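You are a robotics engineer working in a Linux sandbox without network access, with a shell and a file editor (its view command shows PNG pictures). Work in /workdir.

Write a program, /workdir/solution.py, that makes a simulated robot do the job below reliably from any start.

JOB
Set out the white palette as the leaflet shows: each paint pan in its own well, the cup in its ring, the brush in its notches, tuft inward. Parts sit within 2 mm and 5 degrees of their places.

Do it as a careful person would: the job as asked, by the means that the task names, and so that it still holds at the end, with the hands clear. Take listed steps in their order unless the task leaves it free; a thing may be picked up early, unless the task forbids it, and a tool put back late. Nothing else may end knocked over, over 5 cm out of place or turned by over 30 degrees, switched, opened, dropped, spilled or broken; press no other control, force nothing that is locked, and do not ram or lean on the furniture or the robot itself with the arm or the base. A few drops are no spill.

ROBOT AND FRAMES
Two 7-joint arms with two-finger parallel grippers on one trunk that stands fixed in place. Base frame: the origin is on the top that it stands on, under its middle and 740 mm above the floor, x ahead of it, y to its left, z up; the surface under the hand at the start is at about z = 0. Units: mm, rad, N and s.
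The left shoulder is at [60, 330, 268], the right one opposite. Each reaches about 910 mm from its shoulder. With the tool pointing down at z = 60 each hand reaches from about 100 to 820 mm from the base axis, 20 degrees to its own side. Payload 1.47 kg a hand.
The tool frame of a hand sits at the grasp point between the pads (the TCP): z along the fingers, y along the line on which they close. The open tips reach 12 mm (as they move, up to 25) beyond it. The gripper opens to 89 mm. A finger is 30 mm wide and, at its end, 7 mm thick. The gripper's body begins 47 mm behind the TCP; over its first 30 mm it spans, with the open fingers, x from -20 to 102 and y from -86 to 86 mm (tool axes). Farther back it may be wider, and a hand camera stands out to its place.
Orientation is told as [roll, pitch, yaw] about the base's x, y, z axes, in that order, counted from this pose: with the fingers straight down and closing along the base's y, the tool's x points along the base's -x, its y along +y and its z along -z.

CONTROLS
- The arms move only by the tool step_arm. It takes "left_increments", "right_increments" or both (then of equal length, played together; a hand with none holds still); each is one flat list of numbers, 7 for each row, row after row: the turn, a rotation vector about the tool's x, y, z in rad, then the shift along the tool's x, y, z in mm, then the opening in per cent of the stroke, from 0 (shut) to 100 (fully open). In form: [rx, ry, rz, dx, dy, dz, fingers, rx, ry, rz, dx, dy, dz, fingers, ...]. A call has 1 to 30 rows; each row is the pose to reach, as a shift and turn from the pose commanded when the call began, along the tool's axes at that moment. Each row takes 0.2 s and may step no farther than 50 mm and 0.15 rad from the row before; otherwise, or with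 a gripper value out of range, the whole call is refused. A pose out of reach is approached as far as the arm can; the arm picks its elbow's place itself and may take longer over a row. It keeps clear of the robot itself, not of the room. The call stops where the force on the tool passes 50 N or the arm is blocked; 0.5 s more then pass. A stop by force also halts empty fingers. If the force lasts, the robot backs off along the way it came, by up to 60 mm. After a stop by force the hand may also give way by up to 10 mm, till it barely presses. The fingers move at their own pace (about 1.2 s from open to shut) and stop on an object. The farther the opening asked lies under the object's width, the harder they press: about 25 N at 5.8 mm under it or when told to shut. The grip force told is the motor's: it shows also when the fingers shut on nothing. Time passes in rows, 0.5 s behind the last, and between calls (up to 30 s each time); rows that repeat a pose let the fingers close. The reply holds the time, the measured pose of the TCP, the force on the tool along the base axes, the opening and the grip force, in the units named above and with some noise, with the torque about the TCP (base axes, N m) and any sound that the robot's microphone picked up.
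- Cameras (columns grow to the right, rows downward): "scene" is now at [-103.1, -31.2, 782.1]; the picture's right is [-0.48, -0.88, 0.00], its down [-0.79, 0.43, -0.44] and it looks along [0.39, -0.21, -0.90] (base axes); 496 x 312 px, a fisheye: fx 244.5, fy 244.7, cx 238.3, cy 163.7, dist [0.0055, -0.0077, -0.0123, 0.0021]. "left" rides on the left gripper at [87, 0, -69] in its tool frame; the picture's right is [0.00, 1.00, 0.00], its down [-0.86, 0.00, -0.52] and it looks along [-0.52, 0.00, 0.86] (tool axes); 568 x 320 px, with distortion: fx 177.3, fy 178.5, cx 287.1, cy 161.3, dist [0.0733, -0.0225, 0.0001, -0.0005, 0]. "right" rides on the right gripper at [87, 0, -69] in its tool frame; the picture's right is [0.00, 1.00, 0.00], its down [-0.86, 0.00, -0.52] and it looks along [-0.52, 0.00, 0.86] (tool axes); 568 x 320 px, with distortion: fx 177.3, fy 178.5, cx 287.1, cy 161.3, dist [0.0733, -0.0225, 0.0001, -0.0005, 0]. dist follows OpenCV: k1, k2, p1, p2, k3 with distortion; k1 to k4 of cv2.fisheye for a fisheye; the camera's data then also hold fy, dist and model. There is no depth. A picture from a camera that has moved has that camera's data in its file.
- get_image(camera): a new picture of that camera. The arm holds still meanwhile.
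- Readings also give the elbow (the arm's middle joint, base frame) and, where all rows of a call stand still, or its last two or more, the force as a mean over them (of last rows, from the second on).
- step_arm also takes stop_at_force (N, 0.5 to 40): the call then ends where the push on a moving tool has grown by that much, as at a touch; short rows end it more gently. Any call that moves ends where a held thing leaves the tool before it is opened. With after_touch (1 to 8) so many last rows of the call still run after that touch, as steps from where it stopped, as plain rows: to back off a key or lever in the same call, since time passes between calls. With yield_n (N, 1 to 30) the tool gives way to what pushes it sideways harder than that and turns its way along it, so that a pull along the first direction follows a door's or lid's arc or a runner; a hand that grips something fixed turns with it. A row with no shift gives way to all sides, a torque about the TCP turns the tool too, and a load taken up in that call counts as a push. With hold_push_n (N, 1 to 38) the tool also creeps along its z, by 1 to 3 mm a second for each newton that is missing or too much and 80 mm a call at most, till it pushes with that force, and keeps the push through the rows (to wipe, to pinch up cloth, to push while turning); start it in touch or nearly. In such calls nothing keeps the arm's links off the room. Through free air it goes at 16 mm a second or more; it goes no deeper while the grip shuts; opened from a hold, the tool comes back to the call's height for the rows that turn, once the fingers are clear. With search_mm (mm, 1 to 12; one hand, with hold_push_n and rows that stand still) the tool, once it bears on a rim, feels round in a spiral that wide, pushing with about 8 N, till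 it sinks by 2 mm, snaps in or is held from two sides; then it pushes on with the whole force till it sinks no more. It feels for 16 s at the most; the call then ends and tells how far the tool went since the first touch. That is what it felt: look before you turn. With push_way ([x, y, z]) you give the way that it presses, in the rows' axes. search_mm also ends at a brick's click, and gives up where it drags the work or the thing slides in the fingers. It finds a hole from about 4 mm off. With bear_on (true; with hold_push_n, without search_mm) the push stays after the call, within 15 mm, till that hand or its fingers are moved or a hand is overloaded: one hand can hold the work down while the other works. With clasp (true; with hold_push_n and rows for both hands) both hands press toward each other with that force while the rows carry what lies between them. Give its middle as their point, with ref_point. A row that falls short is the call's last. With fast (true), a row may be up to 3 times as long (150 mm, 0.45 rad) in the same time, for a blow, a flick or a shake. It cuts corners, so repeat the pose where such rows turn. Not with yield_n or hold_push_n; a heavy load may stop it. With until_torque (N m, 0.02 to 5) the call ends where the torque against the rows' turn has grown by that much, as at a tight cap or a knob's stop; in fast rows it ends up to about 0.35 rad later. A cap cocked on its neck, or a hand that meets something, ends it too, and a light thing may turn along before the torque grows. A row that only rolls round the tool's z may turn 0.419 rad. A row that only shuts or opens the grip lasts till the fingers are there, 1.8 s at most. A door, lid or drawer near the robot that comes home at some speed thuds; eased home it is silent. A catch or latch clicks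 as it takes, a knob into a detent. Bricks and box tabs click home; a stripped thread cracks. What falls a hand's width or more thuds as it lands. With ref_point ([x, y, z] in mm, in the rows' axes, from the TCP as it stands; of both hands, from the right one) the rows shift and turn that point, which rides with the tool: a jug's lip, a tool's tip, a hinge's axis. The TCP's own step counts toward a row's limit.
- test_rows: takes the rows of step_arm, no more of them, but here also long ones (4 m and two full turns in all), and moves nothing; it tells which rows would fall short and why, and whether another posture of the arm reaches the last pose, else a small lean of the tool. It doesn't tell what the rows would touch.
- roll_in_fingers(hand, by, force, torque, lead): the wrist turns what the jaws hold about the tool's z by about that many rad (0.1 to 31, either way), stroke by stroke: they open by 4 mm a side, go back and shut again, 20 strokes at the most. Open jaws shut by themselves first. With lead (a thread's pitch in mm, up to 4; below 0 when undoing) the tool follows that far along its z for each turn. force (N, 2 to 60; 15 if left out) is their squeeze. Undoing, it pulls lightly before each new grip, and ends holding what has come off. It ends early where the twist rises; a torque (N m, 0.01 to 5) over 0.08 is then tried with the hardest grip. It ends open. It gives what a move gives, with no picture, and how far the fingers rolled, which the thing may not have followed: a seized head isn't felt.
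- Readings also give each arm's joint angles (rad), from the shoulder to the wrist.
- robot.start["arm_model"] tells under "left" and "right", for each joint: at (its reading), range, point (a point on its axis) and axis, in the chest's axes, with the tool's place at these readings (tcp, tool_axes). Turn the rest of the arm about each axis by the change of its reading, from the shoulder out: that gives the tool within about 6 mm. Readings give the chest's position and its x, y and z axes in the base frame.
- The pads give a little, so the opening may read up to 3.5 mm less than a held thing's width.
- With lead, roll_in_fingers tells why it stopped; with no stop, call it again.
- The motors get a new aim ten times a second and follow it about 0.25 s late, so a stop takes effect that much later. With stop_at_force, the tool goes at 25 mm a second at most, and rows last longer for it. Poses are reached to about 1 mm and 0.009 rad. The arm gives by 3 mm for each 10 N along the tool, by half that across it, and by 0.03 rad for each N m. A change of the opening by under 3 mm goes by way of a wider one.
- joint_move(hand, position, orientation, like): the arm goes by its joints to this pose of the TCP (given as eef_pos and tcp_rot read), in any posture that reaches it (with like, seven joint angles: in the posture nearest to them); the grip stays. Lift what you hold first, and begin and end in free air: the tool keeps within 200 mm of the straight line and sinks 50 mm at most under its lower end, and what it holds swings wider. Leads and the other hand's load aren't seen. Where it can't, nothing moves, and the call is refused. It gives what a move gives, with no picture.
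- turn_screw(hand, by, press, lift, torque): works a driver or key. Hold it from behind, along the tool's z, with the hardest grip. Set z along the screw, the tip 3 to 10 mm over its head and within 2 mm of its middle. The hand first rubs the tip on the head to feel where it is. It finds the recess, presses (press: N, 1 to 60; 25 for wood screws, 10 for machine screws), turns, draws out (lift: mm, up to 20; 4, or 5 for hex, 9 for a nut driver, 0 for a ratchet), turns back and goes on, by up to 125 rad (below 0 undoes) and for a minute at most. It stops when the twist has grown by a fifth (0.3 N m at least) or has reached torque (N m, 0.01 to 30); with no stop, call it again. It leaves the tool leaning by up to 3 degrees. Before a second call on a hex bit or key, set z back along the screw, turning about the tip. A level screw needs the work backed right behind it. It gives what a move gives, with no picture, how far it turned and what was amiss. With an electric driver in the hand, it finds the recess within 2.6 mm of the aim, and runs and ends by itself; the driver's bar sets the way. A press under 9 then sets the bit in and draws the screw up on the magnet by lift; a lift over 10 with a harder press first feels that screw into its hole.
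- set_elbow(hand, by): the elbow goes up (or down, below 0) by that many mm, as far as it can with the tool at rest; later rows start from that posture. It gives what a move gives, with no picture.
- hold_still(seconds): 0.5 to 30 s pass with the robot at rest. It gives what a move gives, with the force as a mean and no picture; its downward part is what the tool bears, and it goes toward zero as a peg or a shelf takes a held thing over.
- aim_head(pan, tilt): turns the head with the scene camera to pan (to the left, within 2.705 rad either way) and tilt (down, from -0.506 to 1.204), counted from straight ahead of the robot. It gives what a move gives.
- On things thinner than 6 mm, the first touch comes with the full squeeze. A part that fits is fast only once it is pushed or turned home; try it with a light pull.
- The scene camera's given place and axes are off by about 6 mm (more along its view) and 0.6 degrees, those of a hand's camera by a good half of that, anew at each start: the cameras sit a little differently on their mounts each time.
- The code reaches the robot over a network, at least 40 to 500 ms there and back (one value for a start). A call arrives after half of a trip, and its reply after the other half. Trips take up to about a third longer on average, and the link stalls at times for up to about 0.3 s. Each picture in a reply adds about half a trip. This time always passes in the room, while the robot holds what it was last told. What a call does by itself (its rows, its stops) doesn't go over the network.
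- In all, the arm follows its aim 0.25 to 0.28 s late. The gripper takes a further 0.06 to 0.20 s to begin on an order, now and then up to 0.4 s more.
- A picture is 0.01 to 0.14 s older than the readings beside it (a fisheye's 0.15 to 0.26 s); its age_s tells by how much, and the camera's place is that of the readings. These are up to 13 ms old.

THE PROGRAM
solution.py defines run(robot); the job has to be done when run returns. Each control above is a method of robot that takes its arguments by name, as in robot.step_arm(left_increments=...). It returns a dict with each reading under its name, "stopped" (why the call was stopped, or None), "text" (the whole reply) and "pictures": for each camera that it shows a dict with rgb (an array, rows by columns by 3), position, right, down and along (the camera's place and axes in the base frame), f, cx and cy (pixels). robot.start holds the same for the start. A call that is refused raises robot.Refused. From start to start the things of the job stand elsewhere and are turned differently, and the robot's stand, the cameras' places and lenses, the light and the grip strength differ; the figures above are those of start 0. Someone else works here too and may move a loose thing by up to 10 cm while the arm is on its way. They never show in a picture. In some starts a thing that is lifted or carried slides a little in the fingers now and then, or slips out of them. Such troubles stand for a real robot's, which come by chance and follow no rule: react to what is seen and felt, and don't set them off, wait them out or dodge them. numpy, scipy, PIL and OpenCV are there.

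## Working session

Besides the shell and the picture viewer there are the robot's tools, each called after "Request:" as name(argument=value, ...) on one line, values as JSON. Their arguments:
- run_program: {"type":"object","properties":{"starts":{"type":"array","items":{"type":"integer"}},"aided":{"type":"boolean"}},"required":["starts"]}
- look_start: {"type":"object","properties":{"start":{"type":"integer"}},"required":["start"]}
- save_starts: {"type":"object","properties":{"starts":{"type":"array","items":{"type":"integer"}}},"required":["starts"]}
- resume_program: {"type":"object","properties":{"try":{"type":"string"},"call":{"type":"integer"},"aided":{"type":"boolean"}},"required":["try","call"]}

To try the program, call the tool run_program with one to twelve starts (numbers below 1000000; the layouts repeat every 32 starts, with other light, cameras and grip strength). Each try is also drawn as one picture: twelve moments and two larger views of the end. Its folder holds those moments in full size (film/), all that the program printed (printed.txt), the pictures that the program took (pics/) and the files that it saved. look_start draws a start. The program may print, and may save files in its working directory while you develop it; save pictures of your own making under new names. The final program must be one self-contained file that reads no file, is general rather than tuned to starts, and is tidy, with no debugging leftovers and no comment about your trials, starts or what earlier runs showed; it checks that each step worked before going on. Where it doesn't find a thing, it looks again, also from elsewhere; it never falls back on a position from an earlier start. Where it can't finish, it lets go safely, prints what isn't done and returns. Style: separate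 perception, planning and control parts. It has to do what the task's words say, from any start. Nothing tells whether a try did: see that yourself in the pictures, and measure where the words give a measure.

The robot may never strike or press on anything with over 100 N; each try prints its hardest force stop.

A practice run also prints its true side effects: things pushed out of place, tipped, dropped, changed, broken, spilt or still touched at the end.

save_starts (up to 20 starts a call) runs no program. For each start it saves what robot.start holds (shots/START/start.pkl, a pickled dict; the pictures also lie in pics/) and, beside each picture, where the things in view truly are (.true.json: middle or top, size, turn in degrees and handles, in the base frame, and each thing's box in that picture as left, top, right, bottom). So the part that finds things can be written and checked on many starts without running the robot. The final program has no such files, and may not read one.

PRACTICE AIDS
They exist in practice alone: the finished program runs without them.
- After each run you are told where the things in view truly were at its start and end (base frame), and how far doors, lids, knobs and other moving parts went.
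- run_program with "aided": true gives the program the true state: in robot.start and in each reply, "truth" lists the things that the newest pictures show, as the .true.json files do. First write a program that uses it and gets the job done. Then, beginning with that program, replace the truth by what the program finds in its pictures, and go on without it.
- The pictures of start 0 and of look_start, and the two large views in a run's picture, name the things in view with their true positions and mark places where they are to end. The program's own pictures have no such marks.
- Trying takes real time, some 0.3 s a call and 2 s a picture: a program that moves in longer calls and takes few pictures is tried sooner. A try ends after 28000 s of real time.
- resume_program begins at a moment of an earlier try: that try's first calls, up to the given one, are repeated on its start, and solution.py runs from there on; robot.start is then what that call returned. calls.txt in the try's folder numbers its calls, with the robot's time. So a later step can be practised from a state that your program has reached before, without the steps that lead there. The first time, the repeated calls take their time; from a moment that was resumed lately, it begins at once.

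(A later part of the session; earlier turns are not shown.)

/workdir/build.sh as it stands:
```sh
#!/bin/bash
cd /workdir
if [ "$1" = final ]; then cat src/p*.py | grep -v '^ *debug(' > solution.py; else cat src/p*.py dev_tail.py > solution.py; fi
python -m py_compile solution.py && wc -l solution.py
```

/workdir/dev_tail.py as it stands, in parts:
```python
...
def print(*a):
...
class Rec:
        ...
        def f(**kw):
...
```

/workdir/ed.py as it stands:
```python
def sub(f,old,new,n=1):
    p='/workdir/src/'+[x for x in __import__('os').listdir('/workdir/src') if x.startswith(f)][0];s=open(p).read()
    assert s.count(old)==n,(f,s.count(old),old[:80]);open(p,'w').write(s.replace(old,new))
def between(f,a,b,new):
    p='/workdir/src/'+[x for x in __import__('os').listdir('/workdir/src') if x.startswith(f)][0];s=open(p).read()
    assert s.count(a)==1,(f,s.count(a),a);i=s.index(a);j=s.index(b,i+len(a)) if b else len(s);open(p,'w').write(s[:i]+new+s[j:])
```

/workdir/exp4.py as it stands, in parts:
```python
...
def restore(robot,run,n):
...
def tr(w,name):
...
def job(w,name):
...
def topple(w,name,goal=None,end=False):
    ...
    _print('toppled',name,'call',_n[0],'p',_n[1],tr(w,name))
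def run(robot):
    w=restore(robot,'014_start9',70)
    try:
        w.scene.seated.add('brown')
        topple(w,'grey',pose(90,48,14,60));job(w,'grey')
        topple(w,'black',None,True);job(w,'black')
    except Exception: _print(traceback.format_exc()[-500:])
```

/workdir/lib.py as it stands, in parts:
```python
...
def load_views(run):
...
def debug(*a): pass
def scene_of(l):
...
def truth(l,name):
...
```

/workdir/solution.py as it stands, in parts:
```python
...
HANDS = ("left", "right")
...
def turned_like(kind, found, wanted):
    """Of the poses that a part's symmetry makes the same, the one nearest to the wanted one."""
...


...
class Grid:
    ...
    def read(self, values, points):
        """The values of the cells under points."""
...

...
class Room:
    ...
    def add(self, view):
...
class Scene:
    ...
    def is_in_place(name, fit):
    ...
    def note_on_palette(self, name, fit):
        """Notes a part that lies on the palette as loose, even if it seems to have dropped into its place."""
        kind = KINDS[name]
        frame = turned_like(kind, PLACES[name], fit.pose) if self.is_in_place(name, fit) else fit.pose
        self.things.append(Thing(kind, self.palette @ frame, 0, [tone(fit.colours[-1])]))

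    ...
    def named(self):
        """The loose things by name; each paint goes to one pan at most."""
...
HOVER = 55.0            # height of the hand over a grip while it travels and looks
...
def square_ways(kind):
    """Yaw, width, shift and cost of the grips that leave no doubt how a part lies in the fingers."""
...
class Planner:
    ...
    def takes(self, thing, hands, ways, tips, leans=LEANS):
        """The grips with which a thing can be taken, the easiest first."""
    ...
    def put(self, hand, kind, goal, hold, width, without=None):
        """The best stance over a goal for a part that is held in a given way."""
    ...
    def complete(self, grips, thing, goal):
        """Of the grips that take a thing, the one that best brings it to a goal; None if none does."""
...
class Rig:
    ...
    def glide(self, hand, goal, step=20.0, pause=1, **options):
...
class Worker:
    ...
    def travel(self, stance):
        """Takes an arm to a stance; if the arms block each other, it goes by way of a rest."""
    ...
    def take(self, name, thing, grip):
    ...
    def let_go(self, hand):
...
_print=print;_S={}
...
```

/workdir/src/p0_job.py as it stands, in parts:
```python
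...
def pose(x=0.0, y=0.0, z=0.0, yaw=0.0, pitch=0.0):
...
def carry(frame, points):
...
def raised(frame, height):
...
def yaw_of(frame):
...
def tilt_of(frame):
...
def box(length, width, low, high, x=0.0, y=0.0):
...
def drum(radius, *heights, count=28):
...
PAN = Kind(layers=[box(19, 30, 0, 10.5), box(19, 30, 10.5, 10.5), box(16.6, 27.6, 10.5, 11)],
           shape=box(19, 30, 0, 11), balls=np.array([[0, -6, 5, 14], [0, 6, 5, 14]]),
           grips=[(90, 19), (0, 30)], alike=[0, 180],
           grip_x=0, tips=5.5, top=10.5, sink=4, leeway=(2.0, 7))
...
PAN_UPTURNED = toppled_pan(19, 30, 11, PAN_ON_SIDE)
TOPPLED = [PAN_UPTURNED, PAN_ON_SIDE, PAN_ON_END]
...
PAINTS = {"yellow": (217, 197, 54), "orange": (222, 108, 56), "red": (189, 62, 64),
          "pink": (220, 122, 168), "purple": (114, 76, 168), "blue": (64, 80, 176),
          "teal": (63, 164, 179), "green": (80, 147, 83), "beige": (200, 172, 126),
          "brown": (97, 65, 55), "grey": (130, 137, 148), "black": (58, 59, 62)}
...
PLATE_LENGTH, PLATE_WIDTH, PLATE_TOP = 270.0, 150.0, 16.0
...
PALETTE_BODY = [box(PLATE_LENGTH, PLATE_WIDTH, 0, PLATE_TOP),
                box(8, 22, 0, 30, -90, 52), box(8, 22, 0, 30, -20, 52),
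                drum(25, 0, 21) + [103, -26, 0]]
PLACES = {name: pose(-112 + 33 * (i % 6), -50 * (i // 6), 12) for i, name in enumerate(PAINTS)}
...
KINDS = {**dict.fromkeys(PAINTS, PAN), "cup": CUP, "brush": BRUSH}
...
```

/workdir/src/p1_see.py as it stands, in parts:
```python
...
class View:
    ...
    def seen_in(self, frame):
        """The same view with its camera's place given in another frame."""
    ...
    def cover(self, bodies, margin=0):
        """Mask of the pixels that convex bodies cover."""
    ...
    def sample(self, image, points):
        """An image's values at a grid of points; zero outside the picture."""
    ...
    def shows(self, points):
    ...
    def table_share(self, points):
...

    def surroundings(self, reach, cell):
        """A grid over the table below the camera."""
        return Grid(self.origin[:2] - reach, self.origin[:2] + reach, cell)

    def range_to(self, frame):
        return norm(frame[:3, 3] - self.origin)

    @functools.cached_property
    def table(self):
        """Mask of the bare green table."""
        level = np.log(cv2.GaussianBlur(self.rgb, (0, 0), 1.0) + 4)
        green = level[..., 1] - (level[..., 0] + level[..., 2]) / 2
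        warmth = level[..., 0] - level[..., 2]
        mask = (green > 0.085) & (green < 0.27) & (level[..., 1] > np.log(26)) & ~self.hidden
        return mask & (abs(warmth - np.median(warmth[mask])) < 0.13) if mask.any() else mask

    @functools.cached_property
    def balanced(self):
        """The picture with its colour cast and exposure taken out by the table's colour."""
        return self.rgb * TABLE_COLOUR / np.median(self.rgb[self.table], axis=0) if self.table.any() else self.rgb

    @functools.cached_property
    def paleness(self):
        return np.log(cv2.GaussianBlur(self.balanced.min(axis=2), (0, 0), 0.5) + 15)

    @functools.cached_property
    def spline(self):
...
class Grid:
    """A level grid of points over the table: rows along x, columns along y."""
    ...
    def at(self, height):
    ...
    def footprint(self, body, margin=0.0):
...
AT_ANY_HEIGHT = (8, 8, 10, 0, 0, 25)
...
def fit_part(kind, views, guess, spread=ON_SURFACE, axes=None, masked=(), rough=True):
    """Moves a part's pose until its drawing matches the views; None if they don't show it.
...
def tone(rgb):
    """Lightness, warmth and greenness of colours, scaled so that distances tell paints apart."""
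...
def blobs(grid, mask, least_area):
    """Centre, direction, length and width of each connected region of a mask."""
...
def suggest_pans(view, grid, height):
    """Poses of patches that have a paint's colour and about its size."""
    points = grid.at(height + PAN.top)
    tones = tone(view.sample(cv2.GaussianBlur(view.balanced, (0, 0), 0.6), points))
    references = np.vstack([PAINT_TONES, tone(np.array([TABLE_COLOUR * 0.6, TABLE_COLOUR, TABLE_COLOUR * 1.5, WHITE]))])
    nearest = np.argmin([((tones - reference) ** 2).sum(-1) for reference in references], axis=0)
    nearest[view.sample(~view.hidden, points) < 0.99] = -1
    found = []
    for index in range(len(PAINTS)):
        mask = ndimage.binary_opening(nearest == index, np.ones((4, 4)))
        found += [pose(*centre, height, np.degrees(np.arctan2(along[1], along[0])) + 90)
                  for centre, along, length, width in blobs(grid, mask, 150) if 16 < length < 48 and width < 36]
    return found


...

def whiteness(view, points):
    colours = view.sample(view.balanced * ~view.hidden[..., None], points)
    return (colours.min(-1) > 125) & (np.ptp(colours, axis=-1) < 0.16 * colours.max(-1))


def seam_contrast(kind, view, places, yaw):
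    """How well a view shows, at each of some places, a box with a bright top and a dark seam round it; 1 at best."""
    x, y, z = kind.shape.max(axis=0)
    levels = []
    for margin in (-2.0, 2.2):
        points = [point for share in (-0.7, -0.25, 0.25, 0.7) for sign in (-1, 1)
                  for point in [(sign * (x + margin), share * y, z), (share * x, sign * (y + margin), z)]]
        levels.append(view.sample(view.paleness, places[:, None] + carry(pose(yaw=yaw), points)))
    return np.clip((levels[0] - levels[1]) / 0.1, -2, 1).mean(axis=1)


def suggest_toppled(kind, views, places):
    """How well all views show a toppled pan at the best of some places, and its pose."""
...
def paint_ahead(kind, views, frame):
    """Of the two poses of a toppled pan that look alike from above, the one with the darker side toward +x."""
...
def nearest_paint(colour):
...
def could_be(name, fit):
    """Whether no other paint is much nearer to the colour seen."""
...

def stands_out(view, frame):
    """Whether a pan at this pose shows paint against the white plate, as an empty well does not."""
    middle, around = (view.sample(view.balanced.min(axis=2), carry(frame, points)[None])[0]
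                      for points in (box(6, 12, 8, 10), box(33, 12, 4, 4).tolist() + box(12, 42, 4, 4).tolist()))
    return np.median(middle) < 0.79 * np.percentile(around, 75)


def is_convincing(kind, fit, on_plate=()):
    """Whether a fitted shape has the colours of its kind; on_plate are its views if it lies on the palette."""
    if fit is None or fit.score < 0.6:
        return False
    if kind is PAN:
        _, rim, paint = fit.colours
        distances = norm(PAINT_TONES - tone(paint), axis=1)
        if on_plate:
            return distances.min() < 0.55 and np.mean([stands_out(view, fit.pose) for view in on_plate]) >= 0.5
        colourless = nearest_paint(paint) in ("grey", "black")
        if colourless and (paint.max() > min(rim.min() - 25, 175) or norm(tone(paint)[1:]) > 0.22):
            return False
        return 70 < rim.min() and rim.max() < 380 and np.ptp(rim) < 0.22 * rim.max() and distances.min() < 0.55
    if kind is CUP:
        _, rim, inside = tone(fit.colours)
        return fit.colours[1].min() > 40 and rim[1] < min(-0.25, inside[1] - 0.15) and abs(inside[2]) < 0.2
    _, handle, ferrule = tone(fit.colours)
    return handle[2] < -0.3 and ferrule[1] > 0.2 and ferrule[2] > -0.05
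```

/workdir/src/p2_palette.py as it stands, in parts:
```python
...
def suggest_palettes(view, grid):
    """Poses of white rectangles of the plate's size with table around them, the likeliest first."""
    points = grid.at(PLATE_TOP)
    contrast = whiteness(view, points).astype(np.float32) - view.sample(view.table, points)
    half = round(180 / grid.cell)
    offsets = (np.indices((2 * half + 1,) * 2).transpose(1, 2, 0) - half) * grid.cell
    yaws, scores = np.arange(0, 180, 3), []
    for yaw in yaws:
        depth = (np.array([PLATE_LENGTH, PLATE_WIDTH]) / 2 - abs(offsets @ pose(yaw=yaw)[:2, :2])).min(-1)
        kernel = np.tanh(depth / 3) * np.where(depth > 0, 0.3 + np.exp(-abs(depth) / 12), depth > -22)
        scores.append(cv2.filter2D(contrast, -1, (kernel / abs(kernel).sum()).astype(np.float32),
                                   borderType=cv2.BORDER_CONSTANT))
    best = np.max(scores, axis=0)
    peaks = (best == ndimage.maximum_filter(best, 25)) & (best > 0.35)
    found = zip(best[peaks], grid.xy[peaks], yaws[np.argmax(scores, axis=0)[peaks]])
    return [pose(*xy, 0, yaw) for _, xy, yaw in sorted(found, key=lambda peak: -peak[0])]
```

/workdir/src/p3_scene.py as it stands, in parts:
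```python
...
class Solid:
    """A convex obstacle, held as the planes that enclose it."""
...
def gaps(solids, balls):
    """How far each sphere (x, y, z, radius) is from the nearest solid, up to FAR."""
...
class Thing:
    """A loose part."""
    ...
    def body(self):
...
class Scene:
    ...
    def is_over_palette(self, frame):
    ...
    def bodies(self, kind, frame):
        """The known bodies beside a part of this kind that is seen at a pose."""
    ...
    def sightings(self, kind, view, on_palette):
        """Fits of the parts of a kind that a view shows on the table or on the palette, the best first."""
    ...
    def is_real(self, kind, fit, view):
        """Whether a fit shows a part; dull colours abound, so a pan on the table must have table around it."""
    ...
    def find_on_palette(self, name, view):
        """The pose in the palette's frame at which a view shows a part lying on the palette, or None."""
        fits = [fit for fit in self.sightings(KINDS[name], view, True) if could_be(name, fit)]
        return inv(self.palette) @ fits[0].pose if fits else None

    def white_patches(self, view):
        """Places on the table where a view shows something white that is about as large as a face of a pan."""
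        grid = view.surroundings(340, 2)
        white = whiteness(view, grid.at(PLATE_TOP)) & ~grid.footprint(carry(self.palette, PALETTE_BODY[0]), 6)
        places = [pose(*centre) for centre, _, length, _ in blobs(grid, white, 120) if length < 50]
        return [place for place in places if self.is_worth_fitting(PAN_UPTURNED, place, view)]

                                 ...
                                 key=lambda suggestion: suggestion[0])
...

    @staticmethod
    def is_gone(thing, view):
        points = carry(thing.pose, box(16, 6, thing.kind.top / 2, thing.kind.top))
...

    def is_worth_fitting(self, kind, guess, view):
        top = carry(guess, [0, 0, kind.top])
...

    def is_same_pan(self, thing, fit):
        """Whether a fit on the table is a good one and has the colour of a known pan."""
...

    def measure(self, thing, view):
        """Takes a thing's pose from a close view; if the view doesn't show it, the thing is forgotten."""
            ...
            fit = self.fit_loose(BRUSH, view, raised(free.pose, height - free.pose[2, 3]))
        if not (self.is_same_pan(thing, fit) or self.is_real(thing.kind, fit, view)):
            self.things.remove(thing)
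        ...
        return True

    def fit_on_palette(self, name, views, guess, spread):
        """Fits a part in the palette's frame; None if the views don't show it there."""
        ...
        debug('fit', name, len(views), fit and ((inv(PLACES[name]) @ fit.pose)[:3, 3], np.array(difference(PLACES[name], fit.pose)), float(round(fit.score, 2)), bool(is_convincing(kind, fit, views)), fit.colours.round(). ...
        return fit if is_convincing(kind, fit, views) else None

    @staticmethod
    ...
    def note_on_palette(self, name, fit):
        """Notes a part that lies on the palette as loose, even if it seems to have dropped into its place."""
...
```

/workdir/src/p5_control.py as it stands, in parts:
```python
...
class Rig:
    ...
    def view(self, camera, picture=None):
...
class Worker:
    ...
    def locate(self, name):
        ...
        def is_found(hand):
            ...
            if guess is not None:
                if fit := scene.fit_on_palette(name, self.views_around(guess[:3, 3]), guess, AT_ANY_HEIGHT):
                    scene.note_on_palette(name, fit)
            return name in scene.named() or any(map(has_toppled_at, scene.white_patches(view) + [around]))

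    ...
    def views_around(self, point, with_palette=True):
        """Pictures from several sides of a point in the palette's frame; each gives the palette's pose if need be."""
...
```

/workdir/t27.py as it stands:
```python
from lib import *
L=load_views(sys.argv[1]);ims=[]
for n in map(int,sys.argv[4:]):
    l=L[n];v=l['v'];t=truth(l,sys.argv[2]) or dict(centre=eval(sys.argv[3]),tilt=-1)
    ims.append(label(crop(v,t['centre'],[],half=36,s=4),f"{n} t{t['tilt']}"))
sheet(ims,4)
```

View /workdir/v/a.png

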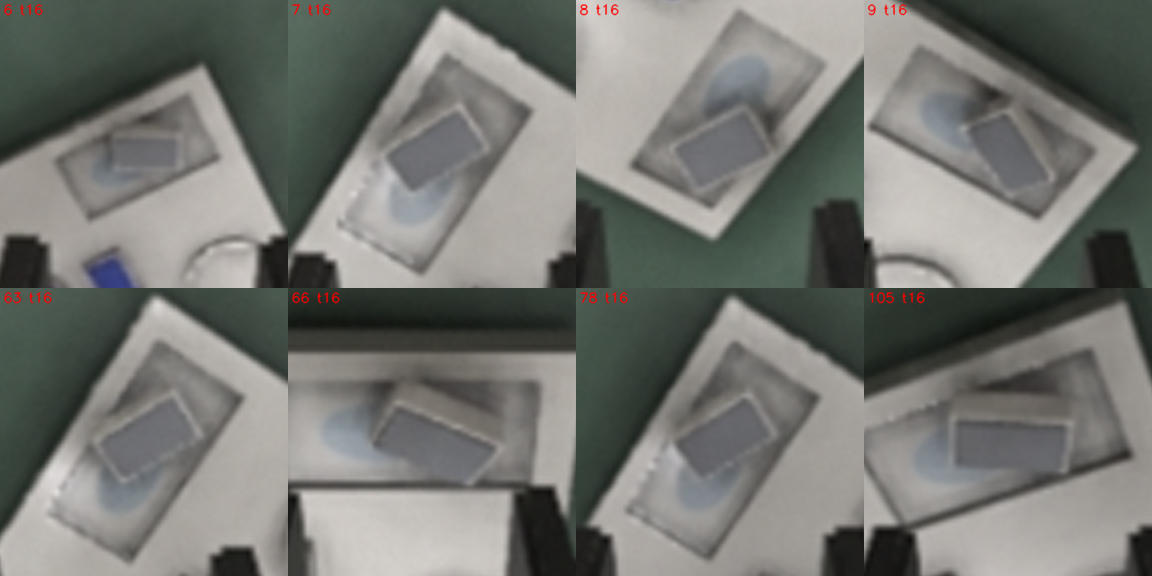

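```bash
cd /workdir && cat > t29.py <<'E'
from lib import *
for d in sorted(glob.glob('runs/01[34]_*')):
    L=load_views(d[5:]);G=[];S=[];W=[]
    for l in L[-14:]:
        if l['cam']=='scene' or 'grey' not in l['seated']: continue
        v=l['v'];P=l['palette'];c=carry(P@PLACES['grey'],box(8,16,11,11))
        if not v.shows(c).all() or v.range_to(P)>330: continue
        im=cv2.GaussianBlur(v.balanced,(0,0),.8)
        g=Grid((-130,-70),(130,70),2);pts=carry(P,g.at(16));t=tone(v.sample(im,pts));ok=v.sample(~(v.hidden|v.cover([KINDS[n].body(P@PLACES[n]) for n in l['seated']]+[carry(P,box(30,26,10,16,88,50))],2)),pts)>.99
        plate=np.median(t[ok],axis=0);tg=np.median(tone(v.sample(im,c[None]))[0],axis=0)
        dark=ok&(t[...,0]<tg[0]+.15)
        G.append(tg-plate);W.append(plate)
        if dark.sum()>20: S.append(np.percentile(t[dark][:,1]-plate[1],[5,50]))
    if G: print(d[5:],len(G),'plate',np.mean(W,0),'grey-plate warm',np.min(G,0)[1].round(3),np.max(G,0)[1].round(3),'light',np.mean(G,0)[0].round(2),'shadow p5,p50',S and np.round([np.min(S,0),np.mean(S,0)],3).tolist())
E
python t29.py
```

```text
013_start1 11 plate [ 3.99 -0.01 -0.01] grey-plate warm -0.102 -0.012 light -0.26 shadow p5,p50 [[-0.141, 0.004], [-0.021, 0.009]]
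013_start11 9 plate [ 3.97 -0.03  0.01] grey-plate warm -0.079 -0.055 light -0.37 shadow p5,p50 [[-0.004, 0.012], [-0.0, 0.018]]
013_start4 6 plate [ 4.01 -0.02  0.01] grey-plate warm -0.084 -0.066 light -0.35 shadow p5,p50 [[-0.01, 0.006], [-0.004, 0.011]]
013_start5 12 plate [ 3.99 -0.02 -0.01] grey-plate warm -0.114 -0.068 light -0.27 shadow p5,p50 [[-0.009, 0.009], [-0.002, 0.026]]
014_start10 1 plate [ 3.99 -0.   -0.01] grey-plate warm -0.087 -0.087 light -0.35 shadow p5,p50 [[-0.025, -0.002], [-0.025, -0.002]]
014_start15 9 plate [ 3.96 -0.01  0.01] grey-plate warm -0.428 0.002 light -0.37 shadow p5,p50 [[-0.466, -0.003], [-0.074, 0.007]]
014_start7 11 plate [ 4.04 -0.03  0.  ] grey-plate warm -0.099 -0.072 light -0.26 shadow p5,p50 [[-0.023, 0.0], [-0.011, 0.007]]
014_start8 11 plate [ 4.   -0.04  0.  ] grey-plate warm -0.081 0.106 light -0.41 shadow p5,p50 [[-0.456, -0.147], [-0.048, 0.001]]
014_start9 1 plate [ 3.99 -0.02 -0.01] grey-plate warm -0.079 -0.079 light -0.38 shadow p5,p50 [[-0.007, 0.005], [-0.007, 0.005]]
```

```bash
cd /workdir && cat > e10.py <<'E'
from ed import *
between('p1','def stands_out(view, frame):','def is_convincing','''def is_bluish(tones, views):
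    """Grey paint is a little bluer than the white plate, which tells it from shadows and empty wells."""
    return tones[..., 1] < np.median([view.white_warmth for view in views]) - 0.035


''')
sub('p1','''            return distances.min() < 0.55 and np.mean([stands_out(view, fit.pose) for view in on_plate]) >= 0.5
''','''            return distances.min() < 0.55 and (nearest_paint(paint) != "grey" or is_bluish(tone(paint), on_plate))
''')
sub('p1','''    nearest[view.sample(~view.hidden, points) < 0.99] = -1
''','''    nearest[view.sample(~view.hidden, points) < 0.99] = -1
    if height:
        nearest[(nearest == list(PAINTS).index("grey")) & ~is_bluish(tones, [view])] = -1
''')
between('p1','def whiteness(view, points):','def seam_contrast','')
sub('p1','''    @functools.cached_property
    def paleness(self):''','''    @functools.cached_property
    def white(self):
        """Mask of what is bright and colourless."""
        colours = self.balanced
        return (colours.min(axis=2) > 125) & (np.ptp(colours, axis=2) < 0.16 * colours.max(axis=2)) & ~self.hidden

    @functools.cached_property
    def white_warmth(self):
        return np.median(tone(self.balanced[self.white])[:, 1]) if self.white.any() else 0.0

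    @functools.cached_property
    def paleness(self):''')
sub('p2','whiteness(view, points).astype(np.float32) - view.sample(view.table, points)','view.sample(view.white, points) - view.sample(view.table, points)')
between('p3','    def white_patches(self, view):','    @staticmethod\n    def is_gone(','''    def fixtures(self):
        """All known bodies that stand on the table or on the plate."""
        return self.bodies(None, self.palette) + [carry(self.palette, body) for body in PALETTE_BODY[1:]]

    def likeliest_toppled(self, views, around, reach):
        """Score, pose and kind of the toppled pan that views show best near a pose."""
        places = Grid(around[:2, 3] - reach, around[:2, 3] + reach, 2).at(0).reshape(-1, 3)
        places[:, 2] = [(PLATE_TOP - 1) * self.is_over_palette(pose(*place)) for place in places]
        places = places[gaps([Solid(body) for body in self.fixtures()], np.c_[places, np.zeros(len(places))]) > 4]
        suggestions = [(*suggest_toppled(kind, views, places), kind) for kind in TOPPLED if len(places)]
        return max(suggestions, key=lambda suggestion: suggestion[0], default=(0, None, None))

    def white_boxes(self, view):
        """Places on the table where a single view seems to show a toppled pan."""
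        grid = view.surroundings(340, 2)
        white = (view.sample(view.white, grid.at(PLATE_TOP)) > 0.5) & ~grid.footprint(carry(self.palette, PALETTE_BODY[0]), 6)
        places = [pose(*centre) for centre, _, length, _ in blobs(grid, white, 120) if length < 50]
        return [place for place in places if self.is_worth_fitting(PAN_UPTURNED, place, view)
                and view.table_share(carry(place, drum(32, 0))) > 0.4 and self.likeliest_toppled([view], place, 16)[0] > 0.85]

    def find_toppled(self, name, views, around):
        """Notes a pan under this name if views from several sides show one that has fallen over near a pose."""
        score, guess, kind = self.likeliest_toppled(views, around, 48)
        fit = score > 0.76 and fit_part(kind, views, guess, AT_ANY_HEIGHT, masked=self.fixtures(), rough=False)
        debug('toppled', score, kind and TOPPLED.index(kind), kind and guess[:3, 3], fit and (fit.pose[:3, 3], yaw_of(fit.pose), fit.colours.round().tolist()))
        if fit and fit.colours[-1].min() > 140 and np.ptp(fit.colours[-1]) < 30:
            height = np.clip(fit.pose[2, 3], PLATE_TOP - PAN.sink, PLATE_TOP) * self.is_over_palette(guess)
            frame = paint_ahead(kind, views, raised(fit.pose, height - fit.pose[2, 3]))
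            self.things.append(Thing(kind, frame, 0, [tone(np.array(PAINTS[name]))]))

''')
sub('p5','scene.white_patches(view)','scene.white_boxes(view)')
between('p3','    def is_same_pan(self, thing, fit):','    def measure(','''    def confirms(self, thing, fit, view):
        """Whether a fit in a close view shows a known thing; for a pan a good fit in its own colour will do."""
        if thing.kind is not PAN or fit is None:
            return self.is_real(thing.kind, fit, view)
        change = norm(tone(fit.colours[-1]) - np.median(thing.tones, axis=0))
        if self.is_real(PAN, fit, view):
            return change < 0.6
        return change < 0.3 and fit.score > 0.75 and not self.is_over_palette(fit.pose)

''')
sub('p3','if not (self.is_same_pan(thing, fit) or self.is_real(thing.kind, fit, view)):','if not self.confirms(thing, fit, view):')
sub('p3','''        return fit if is_convincing(kind, fit, views) else None
''','''        return fit if is_convincing(kind, fit, views) and self.can_lie_at(name, fit.pose) else None

    def can_lie_at(self, name, frame):
        """Whether a part at a pose in the palette's frame would neither float nor be sunk in anything."""
        others = [Solid(KINDS[other].shape, PLACES[other]) for other in self.seated - {name}]
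        core = carry(frame, np.vstack([box(15, 26, 4, 8), box(15, 0, 4, 8)]))
        is_free = name not in PAINTS or gaps(others, np.c_[core, np.zeros(len(core))]).min() > 0
        return is_free and 7 < frame[2, 3] - KINDS[name].lying < 36
''')
sub('p3','''        fits = [fit for fit in self.sightings(KINDS[name], view, True) if could_be(name, fit)]
        return inv(self.palette) @ fits[0].pose if fits else None
''','''        fits = [fit for fit in self.sightings(KINDS[name], view, True) if could_be(name, fit)]
        return inv(self.palette) @ fits[0].pose if fits else None
''')
sub('p5','''                if fit := scene.fit_on_palette(name, self.views_around(guess[:3, 3]), guess, AT_ANY_HEIGHT):
                    scene.note_on_palette(name, fit)
''','''                fit = scene.fit_on_palette(name, self.views_around(guess[:3, 3]), guess, AT_ANY_HEIGHT)
                if fit and could_be(name, fit):
                    scene.note_on_palette(name, fit)
''')
E
python e10.py && cat > t30.py <<'E'
from lib import *
L=load_views('020_start9');base=L[6]
def show(f): return f and (f.pose[:3,3].round(1),round(yaw_of(f.pose)),round(f.score,2),f.colours[-1].round())
for n in (6,7,8,9,10,30,45,57,62,63,66,67,77,81,85,101,105):
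    l=L[n];v=l['v'];sc=scene_of(l);sc.things=[t for t in sc.things if not sc.is_over_palette(t.pose)]
    g=sc.find_on_palette('grey',v);t0=time.time()
    print(n,None if g is None else (g[:3,3].round(1),round(yaw_of(g))),[p[:2,3].round() for p in sc.white_boxes(v)],end=' ')
    if g is not None:
        vs=[L[k]['v'] for k in (7,8,9)]
        for w in vs: w.palette=L[10]['palette']
        print(show(sc.fit_on_palette('grey',vs,g,AT_ANY_HEIGHT)),end='')
    print()
for n in (20,21,42,71,95,114,115):
    l=L[n];print(n,[p[:2,3].round() for p in scene_of(l).white_boxes(l['v'])])
L=load_views('014_start9')
print([len(scene_of(L[n]).white_boxes(L[n]['v'])) for n in range(70,86)])
E
python t30.py | sed 's/array//g; s/np.float64//g'
```

```text
6 (([49.4,  2.1, 16. ]), -93) [] None
7 (([99.7, 52.7, 16. ]), -136) [] (([100.2,  53.9,  11.7]), -117, (0.62), ([102., 108., 115.]))
8 None [([  68., -250.])] 
9 (([99.2, 55.1, 16. ]), -89) [] (([98.2, 53. , 11.8]), -118, (0.62), ([105., 110., 118.]))
10 (([92.2, 51.1, 16. ]), -110) [] (([98. , 53.2, 12. ]), -117, (0.63), ([105., 110., 118.]))
30 (([93.9, 51.4, 16. ]), -107) [] None
45 (([94.2, 54.3, 16. ]), 77) [] None
57 None [] 
62 (([89.2, 52.6, 16. ]), 74) [] None
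63 (([47. ,  6.9, 16. ]), -55) [] None
66 (([98.7, 50.9, 16. ]), -91) [] (([101.7,  50.5,   8.7]), -114, (0.62), ([111., 116., 124.]))
67 None [] 
77 (([93.7, 50.5, 16. ]), 69) [] (([97.8, 54.2, 15.6]), 64, (0.63), ([109., 114., 122.]))
81 (([98.4, 56.2, 16. ]), -115) [] (([100.6,  54.4,  11.7]), -115, (0.63), ([102., 107., 114.]))
85 (([92.6, 51.2, 16. ]), -107) [] None
101 None [] 
105 None [] 
20 [([488., 253.])]
21 []
42 []
71 []
95 []
114 [([ 379., -260.])]
115 [([ 381., -265.])]
[1, 1, 0, 1, 0, 0, 0, 1, 1, 0, 0, 1, 0, 0, 0, 0]
```

```bash
cd /workdir && python - <<'E'
from ed import *
sub('p3','''        fits = [fit for fit in self.sightings(KINDS[name], view, True) if could_be(name, fit)]
        return inv(self.palette) @ fits[0].pose if fits else None
''','''        frames = [inv(self.palette) @ fit.pose for fit in self.sightings(KINDS[name], view, True) if could_be(name, fit)]
        return next((frame for frame in frames if self.can_lie_at(name, frame)), None)
''')
E
cat > t31.py <<'E'
from lib import *
L=load_views('020_start9');sc=scene_of(L[10]);P=L[10]['palette']
vs=[L[k]['v'].seen_in(P) for k in (7,8,9)]
print('truth',(inv(P)@pose(328,-18,20,152))[:3,3],152-yaw_of(P))
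for g in (pose(99.7,52.7,16,-136),pose(93.9,51.4,16,-107),pose(94.2,54.3,16,77),pose(89,52.6,16,74),pose(98.7,50.9,16,-91)):
    for sp in (AT_ANY_HEIGHT,(8,8,10,12,12,25)):
        f=fit_part(PAN,vs,g,sp);f2=fit_part(PAN,vs,f.pose,sp,rough=False)
        print(*[f"{carry(f.pose,[0,0,5.5]).round(1)} y{yaw_of(f.pose):.0f} t{tilt_of(f.pose):.0f} s{f.score:.2f}" for f in (f,f2)],sep=' -> ',end=' | ')
    print()
E
python t31.py
```

```text
truth [97.5  54.19 20.  ] 245.03386231870735
[100.2  53.9  17.2] y-117 t0 s0.62 -> [100.2  54.   17.7] y-117 t0 s0.63 | [98.6 55.  20.2] y-116 t13 s0.63 -> [100.7  55.8  23. ] y-112 t20 s0.59 | 
[102.1  49.1   3.2] y-108 t0 s0.62 -> [102.3  49.    1.7] y-106 t0 s0.65 | [100.   54.5  14.4] y-111 t6 s0.62 -> [100.1  55.   16.3] y-112 t5 s0.63 | 
[102.3  49.1   2.3] y74 t0 s0.66 -> [102.2  49.1   1.6] y74 t0 s0.66 | [100.1  54.2  14.7] y68 t4 s0.63 -> [100.2  55.1  16.8] y68 t5 s0.63 | 
[96.4 53.8  2.4] y79 t0 s0.62 -> [95.9 54.9 -2.4] y90 t0 s0.72 | [101.   51.   14.8] y63 t5 s0.62 -> [98.7 54.7 20.4] y64 t10 s0.62 | 
[98.6 52.6 16.7] y-119 t0 s0.64 -> [98.2 53.1 17.2] y-119 t0 s0.61 | [107.4  47.9   9.8] y-107 t22 s0.71 -> [108.   43.5  12.4] y-90 t6 s0.87 | 
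```

```bash
cd /workdir && python - <<'E'
s=open('/workdir/exp4.py').read()
s=s[:s.index('def run(robot):')]+'''def run(robot):
    w=restore(robot,'014_start9',70);sc=w.scene
    try:
        sc.seated.add('brown');sc.things.remove(sc.named()['grey']);w.rig.last_known['grey']=pose(325,-5,40)
        job(w,'grey')
        topple(w,'black',pose(18,50,16,20));job(w,'black')
    except Exception: _print(traceback.format_exc()[-500:])
'''
open('/workdir/exp4.py','w').write(s)
E
./build.sh && cat exp4.py >> solution.py; sed -n '563,570p' runs/020_start9/calls.txt
```

```text
2136 solution.py
563 932.1 s step_arm
564 933.7 s step_arm
565 935.5 s step_arm
566 935.6 s get_image
567 935.8 s get_image
568 936.0 s get_image
569 937.7 s joint_move
570 937.8 s get_image
```

Request:
resume_program(try="020_start9", call=566, aided=true)

```text
start 9: the program ran to its end; ended at 1158 s after 125 calls; force stops 0; side effects: none; picture: runs/021_start9/film.png
truly, at the start (base frame, mm): watercolour palette middle [278.0, 82.0, 15.0], turned -93.0 degrees; yellow paint pan middle [124.0, 18.0, 6.0], turned -158.0 degrees; orange paint pan middle [213.0, 370.0, 6.0], turned -99.0 degrees; red paint pan middle [149.0, -256.0, 6.0], turned -173.0 degrees; pink paint pan middle [280.0, 286.0, 6.0], turned 50.0 degrees; purple paint pan middle [234.0, -286.0, 6.0], turned -162.0 degrees; blue paint pan middle [139.0, 119.0, 6.0], turned -152.0 degrees; teal paint pan middle [164.0, -94.0, 6.0], turned 75.0 degrees; green paint pan middle [288.0, -118.0, 6.0], turned -110.0 degrees; beige paint pan middle [227.0, 448.0, 6.0], turned -69.0 degrees; brown paint pan middle [108.0, 184.0, 6.0], turned -59.0 degrees; grey paint pan middle [163.0, 225.0, 6.0],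 turned 168.0 degrees; black paint pan middle [336.0, -176.0, 6.0], turned -58.0 degrees; small water cup middle [370.0, 290.0, 17.0], turned 177.0 degrees; watercolour brush middle [411.0, -103.0, 15.0], turned -5.0 degrees; brush rest middle [409.0, -118.0, 9.0], turned -95.0 degrees
truly, at the end (base frame, mm): watercolour palette middle [278.0, 82.0, 15.0], turned -93.0 degrees; yellow paint pan middle [283.0, 195.0, 18.0], turned -93.0 degrees; orange paint pan middle [282.0, 161.0, 18.0], turned 87.0 degrees; red paint pan middle [280.0, 129.0, 18.0], turned -93.0 degrees; pink paint pan middle [278.0, 95.0, 18.0], turned 87.0 degrees; purple paint pan middle [277.0, 63.0, 18.0], turned 87.0 degrees; blue paint pan middle [276.0, 29.0, 18.0], turned 87.0 degrees; teal paint pan middle [234.0, 197.0, 18.0], turned -93.0 degrees; green paint pan middle [233.0, 163.0, 18.0], turned 87.0 degrees; beige paint pan middle [231.0, 130.0, 18.0], turned 87.0 degrees; brown paint pan middle [229.0, 97.0, 18.0], turned -93.0 degrees; grey paint pan middle [227.0, 65.0, 18.0], turned 87.0 degrees; black paint pan middle [379.0, -272.0, 6.0], turned -90.0 degrees; watercolour brush middle [411.0, -103.0, 15.0], turned -5.0 degrees; easel mast middle [360.0, -380.0, 6.0], turned 0.0 degrees; brush rest middle [409.0, -118.0, 9.0], turned -95.0 degrees
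grey True call 96 p 27 ([227.0, 65.0, 18.0], 87.0, 0) {'grey: it is no longer there': 1, 'grey: it met nothing where its place should be': 1}
^^^^
  File "solution.py", line 2165, in topple
    goal=sc.palette@goal;g=P.complete(P.takes(th,HANDS,square_ways(th.kind),th.kind.tips),th,goal);w.take(name,th,g);h=g.take.hand
                                                                                                   ~~~~~~^^^^^^^^^^^
  File "solution.py", line 2129, in _t
    return _take(self,name,thing,grip)
  File "solution.py", line 1858, in take
    raise Setback("it is no longer there")
<run_path>.Setback: it is no longer there
```

```bash
cd /workdir && sed 's/array//g; s/np.float64//g' runs/021_start9/debug.txt | cut -c1-170; python - <<'E'
from lib import *
L=load_views('021_start9')
for n in range(len(L)-3,len(L)): t=truth(L[n],'black');print(n,t and (t['centre'],t['yaw'],t['tilt']))
E
tail -9 runs/021_start9/moves.txt | cut -c1-110; python t27.py 021_start9 black "(379,-272,6)" 27 28 29
```

```text
[c12 p4] toppled 0.5607008 0 [337. -37.  15.] False
[c21 p8] fit grey 3 (([ 83.2,  98.6, -16.8]), ([130.1, 103.4]), 0.67, True, [[108, 115, 118], [148, 152, 155], [108, 112, 118]])
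[c30 p12] fit grey 3 (([ 81.8, 102.7,  -2.8]), ([131.3, 118.7]), 0.6, True, [[26, 14, -14], [201, 209, 213], [101, 107, 117]])
[c30 p12] TAKE grey [326.5 -22.1   9.2] 148 right w 30 lean 0 cost 0.2 0.3 things 4
[c33 p13] >> grey: it is no longer there
[c42 p17] toppled 0.5613592 2 [332.5 -30.1  15. ] False
[c43 p17] POSTURE right 0.33
[c45 p18] POSTURE right 0.31
[c51 p21] fit grey 3 (([ 81.5, 101.4,  -3.6]), ([130.1,  59.8]), 0.65, True, [[76, 74, 77], [158, 163, 164], [109, 114, 123]])
[c51 p21] TAKE grey [325.1 -21.9   8.4] -33 right w 30 lean 0 cost 0.2 0.3 things 4
[c63 p23] seat grey (0, 0)
[c66 p23] >> grey: it met nothing where its place should be
[c73 p24] TAKE grey [140.1  99.2   0. ] -180 left w 30 lean 0 cost 1.1 0.5 things 4
[c88 p26] seat grey (0, 0)
[c91 p26] lower [ 0.3 -0.   3.5]
[c92 p26] press [-0.4, -0.8, 6.1] None
[c93 p26] pressed [-0.4 -0.1  0.1] 0.2 [-0.2, -1.2, 2.7]
[c96 p27] fit grey 1 (([0.2, 0.1, 0. ]), ([0.2, 1.1]), 0.92, True, [[84, 82, 82], [160, 160, 162], [99, 102, 109]])
[c99 p30] TAKE black [ 336.4 -176.     0. ] 122 right w 30 lean 25 cost 3.5 1.6 things 3
[c118 p32] TAKE black [ 379.8 -259.3    0. ] 90 left w 11 lean 0 cost 0.2 0.3 things 3
30 ([336.0, -176.0, 6.0], -58.0, 0)
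31 ([380.0, -261.0, 63.0], -173.0, 90)
32 ([379.0, -272.0, 6.0], -90.0, 180)
[c116 p32] t1140.8 step_arm right [379.9, -284.5, 26.7] w29.9 F[0.1, 0.1, 0.1] q[-0.862, 0.475, 0.403, 2.459, 
[c117 p32] t1142.2 step_arm right [379.9, -284.5, 26.9] w36.2 F[-0.2, 0.7, 2.8] q[-0.864, 0.476, 0.403, 2.457,
[c118 p32] t1144.1 step_arm right [380.3, -283.5, 81.1] w36.2 F[1.7, 0.3, -0.4] q[-0.888, 0.284, 0.426, 2.499,
[c119 p32] t1146.4 step_arm left [359.9, 330.1, 370.2] w25.0 F[-0.6, -0.8, 0.0] q[0.002, -0.59, 0.0, 2.166, -0
[c120 p32] t1148.8 joint_move right [376.0, -404.0, 193.1] w36.2 F[0.0, 1.2, 0.5] q[-0.733, -0.148, 0.195, 2.3
[c121 p32] t1151.2 joint_move right [305.2, -502.6, 370.5] w36.2 F[-0.1, 0.0, 0.1] q[-0.627, -0.59, 0.01, 2.16
[c122 p32] t1154.3 joint_move left [493.8, 71.8, 347.8] w25.0 F[0.1, 0.5, 0.2] q[0.447, 0.094, 0.098, 1.587, -
[c123 p32] t1155.8 joint_move left [379.4, -258.3, 196.2] w25.0 F[0.1, -0.6, -0.9] q[1.073, 0.778, 0.005, 1.00
[c124 p32] t1157.8 joint_move left [379.2, -259.8, 86.9] w25.0 F[0.1, 0.2, -0.5] q[1.07, 0.85, 0.009, 1.197, -
```

View /workdir/v/a.png

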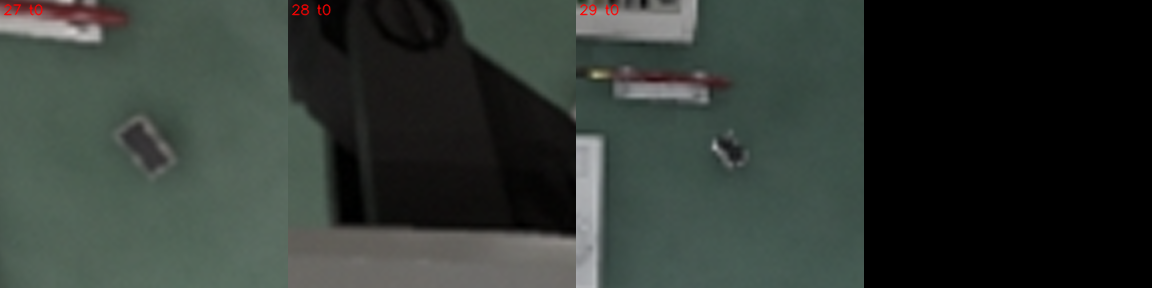

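```bash
cd /workdir && python - <<'E'
from ed import *
sub('p3','''        frame = turned_like(kind, PLACES[name], fit.pose) if self.is_in_place(name, fit) else fit.pose
''','''        frame = raised(fit.pose, max(PLATE_TOP - PAN.sink - fit.pose[2, 3], 0))
        if self.is_in_place(name, fit):
            frame = turned_like(kind, PLACES[name], fit.pose)
''')
s=open('/workdir/exp4.py').read()
s=s[:s.index('def run(robot):')]+'''def run(robot):
    w=restore(robot,'014_start9',70);sc=w.scene;P=w.planner;name='black'
    try:
        sc.seated|={'brown','grey'};sc.things=[t for t in sc.things if t.kind is not PAN]
        th=Thing(PAN_UPTURNED,pose(379,-272,0,90),0,[tone(np.array(PAINTS[name]))]);sc.things.append(th)
        goal=sc.palette@pose(48,-25,16,35);g=P.complete(P.takes(th,HANDS,square_ways(th.kind),5.5),th,goal);w.take(name,th,g);h=g.take.hand
        w.travel(g.put);w.rig.glide(h,raised(g.put.tool,18-HOVER),10,0,stop_at_force=4);w.let_go(h);w.rig.last_known[name]=pose(15,10)@w.rig.last_known[name]
        _print(tr(w,name));job(w,name)
    except Exception: _print(traceback.format_exc()[-500:])
'''
open('/workdir/exp4.py','w').write(s)
E
./build.sh && cat exp4.py >> solution.py; tail -1 runs/021_start9/calls.txt
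```

```text
2138 solution.py
691 1157.9 s get_image
```

Request:
resume_program(try="021_start9", call=691, aided=true)

```text
start 9: the program ran to its end; ended at 1352 s after 109 calls; force stops 0; side effects: none; picture: runs/022_start9/film.png
truly, at the start (base frame, mm): watercolour palette middle [278.0, 82.0, 15.0], turned -93.0 degrees; yellow paint pan middle [124.0, 18.0, 6.0], turned -158.0 degrees; orange paint pan middle [213.0, 370.0, 6.0], turned -99.0 degrees; red paint pan middle [149.0, -256.0, 6.0], turned -173.0 degrees; pink paint pan middle [280.0, 286.0, 6.0], turned 50.0 degrees; purple paint pan middle [234.0, -286.0, 6.0], turned -162.0 degrees; blue paint pan middle [139.0, 119.0, 6.0], turned -152.0 degrees; teal paint pan middle [164.0, -94.0, 6.0], turned 75.0 degrees; green paint pan middle [288.0, -118.0, 6.0], turned -110.0 degrees; beige paint pan middle [227.0, 448.0, 6.0], turned -69.0 degrees; brown paint pan middle [108.0, 184.0, 6.0], turned -59.0 degrees; grey paint pan middle [163.0, 225.0, 6.0], turned 168.0 degrees; black paint pan middle [336.0, -176.0, 6.0], turned -58.0 degrees; small water cup middle [370.0, 290.0, 17.0], turned 177.0 degrees; watercolour brush middle [411.0, -103.0, 15.0], turned -5.0 degrees; brush rest middle [409.0, -118.0, 9.0], turned -95.0 degrees
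truly, at the end (base frame, mm): watercolour palette middle [278.0, 82.0, 15.0], turned -93.0 degrees; yellow paint pan middle [283.0, 195.0, 18.0], turned -93.0 degrees; orange paint pan middle [282.0, 161.0, 18.0], turned 87.0 degrees; red paint pan middle [280.0, 129.0, 18.0], turned -93.0 degrees; pink paint pan middle [278.0, 95.0, 18.0], turned 87.0 degrees; purple paint pan middle [277.0, 63.0, 18.0], turned 87.0 degrees; blue paint pan middle [276.0, 29.0, 18.0], turned 87.0 degrees; teal paint pan middle [234.0, 197.0, 18.0], turned -93.0 degrees; green paint pan middle [233.0, 163.0, 18.0], turned 87.0 degrees; beige paint pan middle [231.0, 130.0, 18.0], turned 87.0 degrees; brown paint pan middle [229.0, 97.0, 18.0], turned -93.0 degrees; grey paint pan middle [227.0, 64.0, 20.0], turned 87.0 degrees; black paint pan middle [225.0, 32.0, 18.0], turned 87.0 degrees; small water cup middle [370.0, 290.0, 17.0], turned 177.0 degrees; watercolour brush middle [411.0, -103.0, 15.0], turned -5.0 degrees; brush rest middle [409.0, -118.0, 9.0], turned -95.0 degrees
([239.0, 37.0, 22.0], 129.0, 180)
black True call 106 p 17 ([225.0, 32.0, 18.0], 87.0, 0) {}
```

```bash
cd /workdir && sed 's/array//g; s/np.float64//g' runs/022_start9/debug.txt | cut -c1-150; python - <<'E'
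from lib import *
L=load_views('022_start9')
for n,l in enumerate(L):
    t=truth(l,'grey');b=truth(l,'black');print(n,l['call'],t and (t['centre'],t['yaw'],t['tilt']),b and (b['centre'],b['tilt']))
E
python t27.py 022_start9 grey "(227,64,20)" 5 6 7 8 9 15 16 17
```

```text
[c0 p0] TAKE black [ 379. -272.    0.] 90 right w 30 lean 25 cost 2.2 2.0 things 3
[c25 p5] POSTURE right 0.3
[c31 p8] toppled 0.98355645 0 [241.   37.6  15. ] (([239.6,  37. ,  16.5]), (128.56314321982964), [[102.0, 102.0, 101.0], [186.0, 187.0, 188.0]])
[c31 p8] TAKE black [239.6  37.   16. ] 129 left w 30 lean 12 cost 3.1 0.1 things 3
[c48 p10] TAKE black [ 219.6 -139.5    0. ] 0 left w 30 lean 25 cost 3.4 1.4 things 3
[c67 p12] TAKE black [ 300.1 -181.     0. ] 0 right w 30 lean 30 cost 5.6 3.5 things 3
[c86 p14] TAKE black [ 218.3 -139.1    0. ] -180 left w 30 lean 0 cost 0.1 0.4 things 3
[c101 p16] seat black (0, 0)
[c103 p16] lower [-0.  -0.5  0.1]
[c106 p17] fit black 1 (([-0.2, -0.2,  0. ]), ([0.3, 0.1]), 0.98, True, [[96, 95, 97], [184, 185, 189], [45, 45, 47]])
0 7 ([227.0, 63.0, 20.0], 87.0, 15) ([379.0, -275.0, 6.0], 180)
1 19 ([227.0, 64.0, 20.0], 88.0, 14) ([239.0, 37.0, 22.0], 180)
2 20 ([227.0, 64.0, 20.0], 88.0, 14) ([239.0, 37.0, 22.0], 180)
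3 21 ([227.0, 64.0, 20.0], 88.0, 14) ([239.0, 37.0, 22.0], 180)
4 23 ([227.0, 64.0, 20.0], 88.0, 14) ([239.0, 37.0, 22.0], 180)
5 26 ([227.0, 64.0, 20.0], 88.0, 14) ([239.0, 37.0, 22.0], 180)
6 29 ([227.0, 64.0, 20.0], 88.0, 14) ([239.0, 37.0, 22.0], 180)
7 31 ([227.0, 64.0, 20.0], 88.0, 14) ([239.0, 37.0, 22.0], 180)
8 37 ([227.0, 64.0, 20.0], 88.0, 14) ([239.0, 37.0, 22.0], 180)
9 44 ([227.0, 64.0, 20.0], 87.0, 14) ([222.0, -140.0, 61.0], 179)
10 51 ([227.0, 64.0, 20.0], 87.0, 14) ([222.0, -139.0, 6.0], 180)
11 63 ([227.0, 64.0, 20.0], 87.0, 14) ([301.0, -179.0, 63.0], 90)
12 74 ([227.0, 64.0, 20.0], 87.0, 14) ([298.0, -181.0, 10.0], 90)
13 82 ([227.0, 64.0, 20.0], 87.0, 14) ([219.0, -140.0, 61.0], 0)
14 92 ([227.0, 64.0, 20.0], 87.0, 14) ([219.0, -139.0, 6.0], 0)
15 99 ([227.0, 64.0, 20.0], 87.0, 14) ([227.0, 30.0, 73.0], 0)
16 106 ([227.0, 64.0, 20.0], 87.0, 14) ([225.0, 32.0, 18.0], 0)
17 107 ([227.0, 64.0, 20.0], 87.0, 14) ([225.0, 32.0, 18.0], 0)
18 108 ([227.0, 64.0, 20.0], 87.0, 14) ([225.0, 32.0, 18.0], 0)
19 109 ([227.0, 64.0, 20.0], 87.0, 14) ([225.0, 32.0, 18.0], 0)
```

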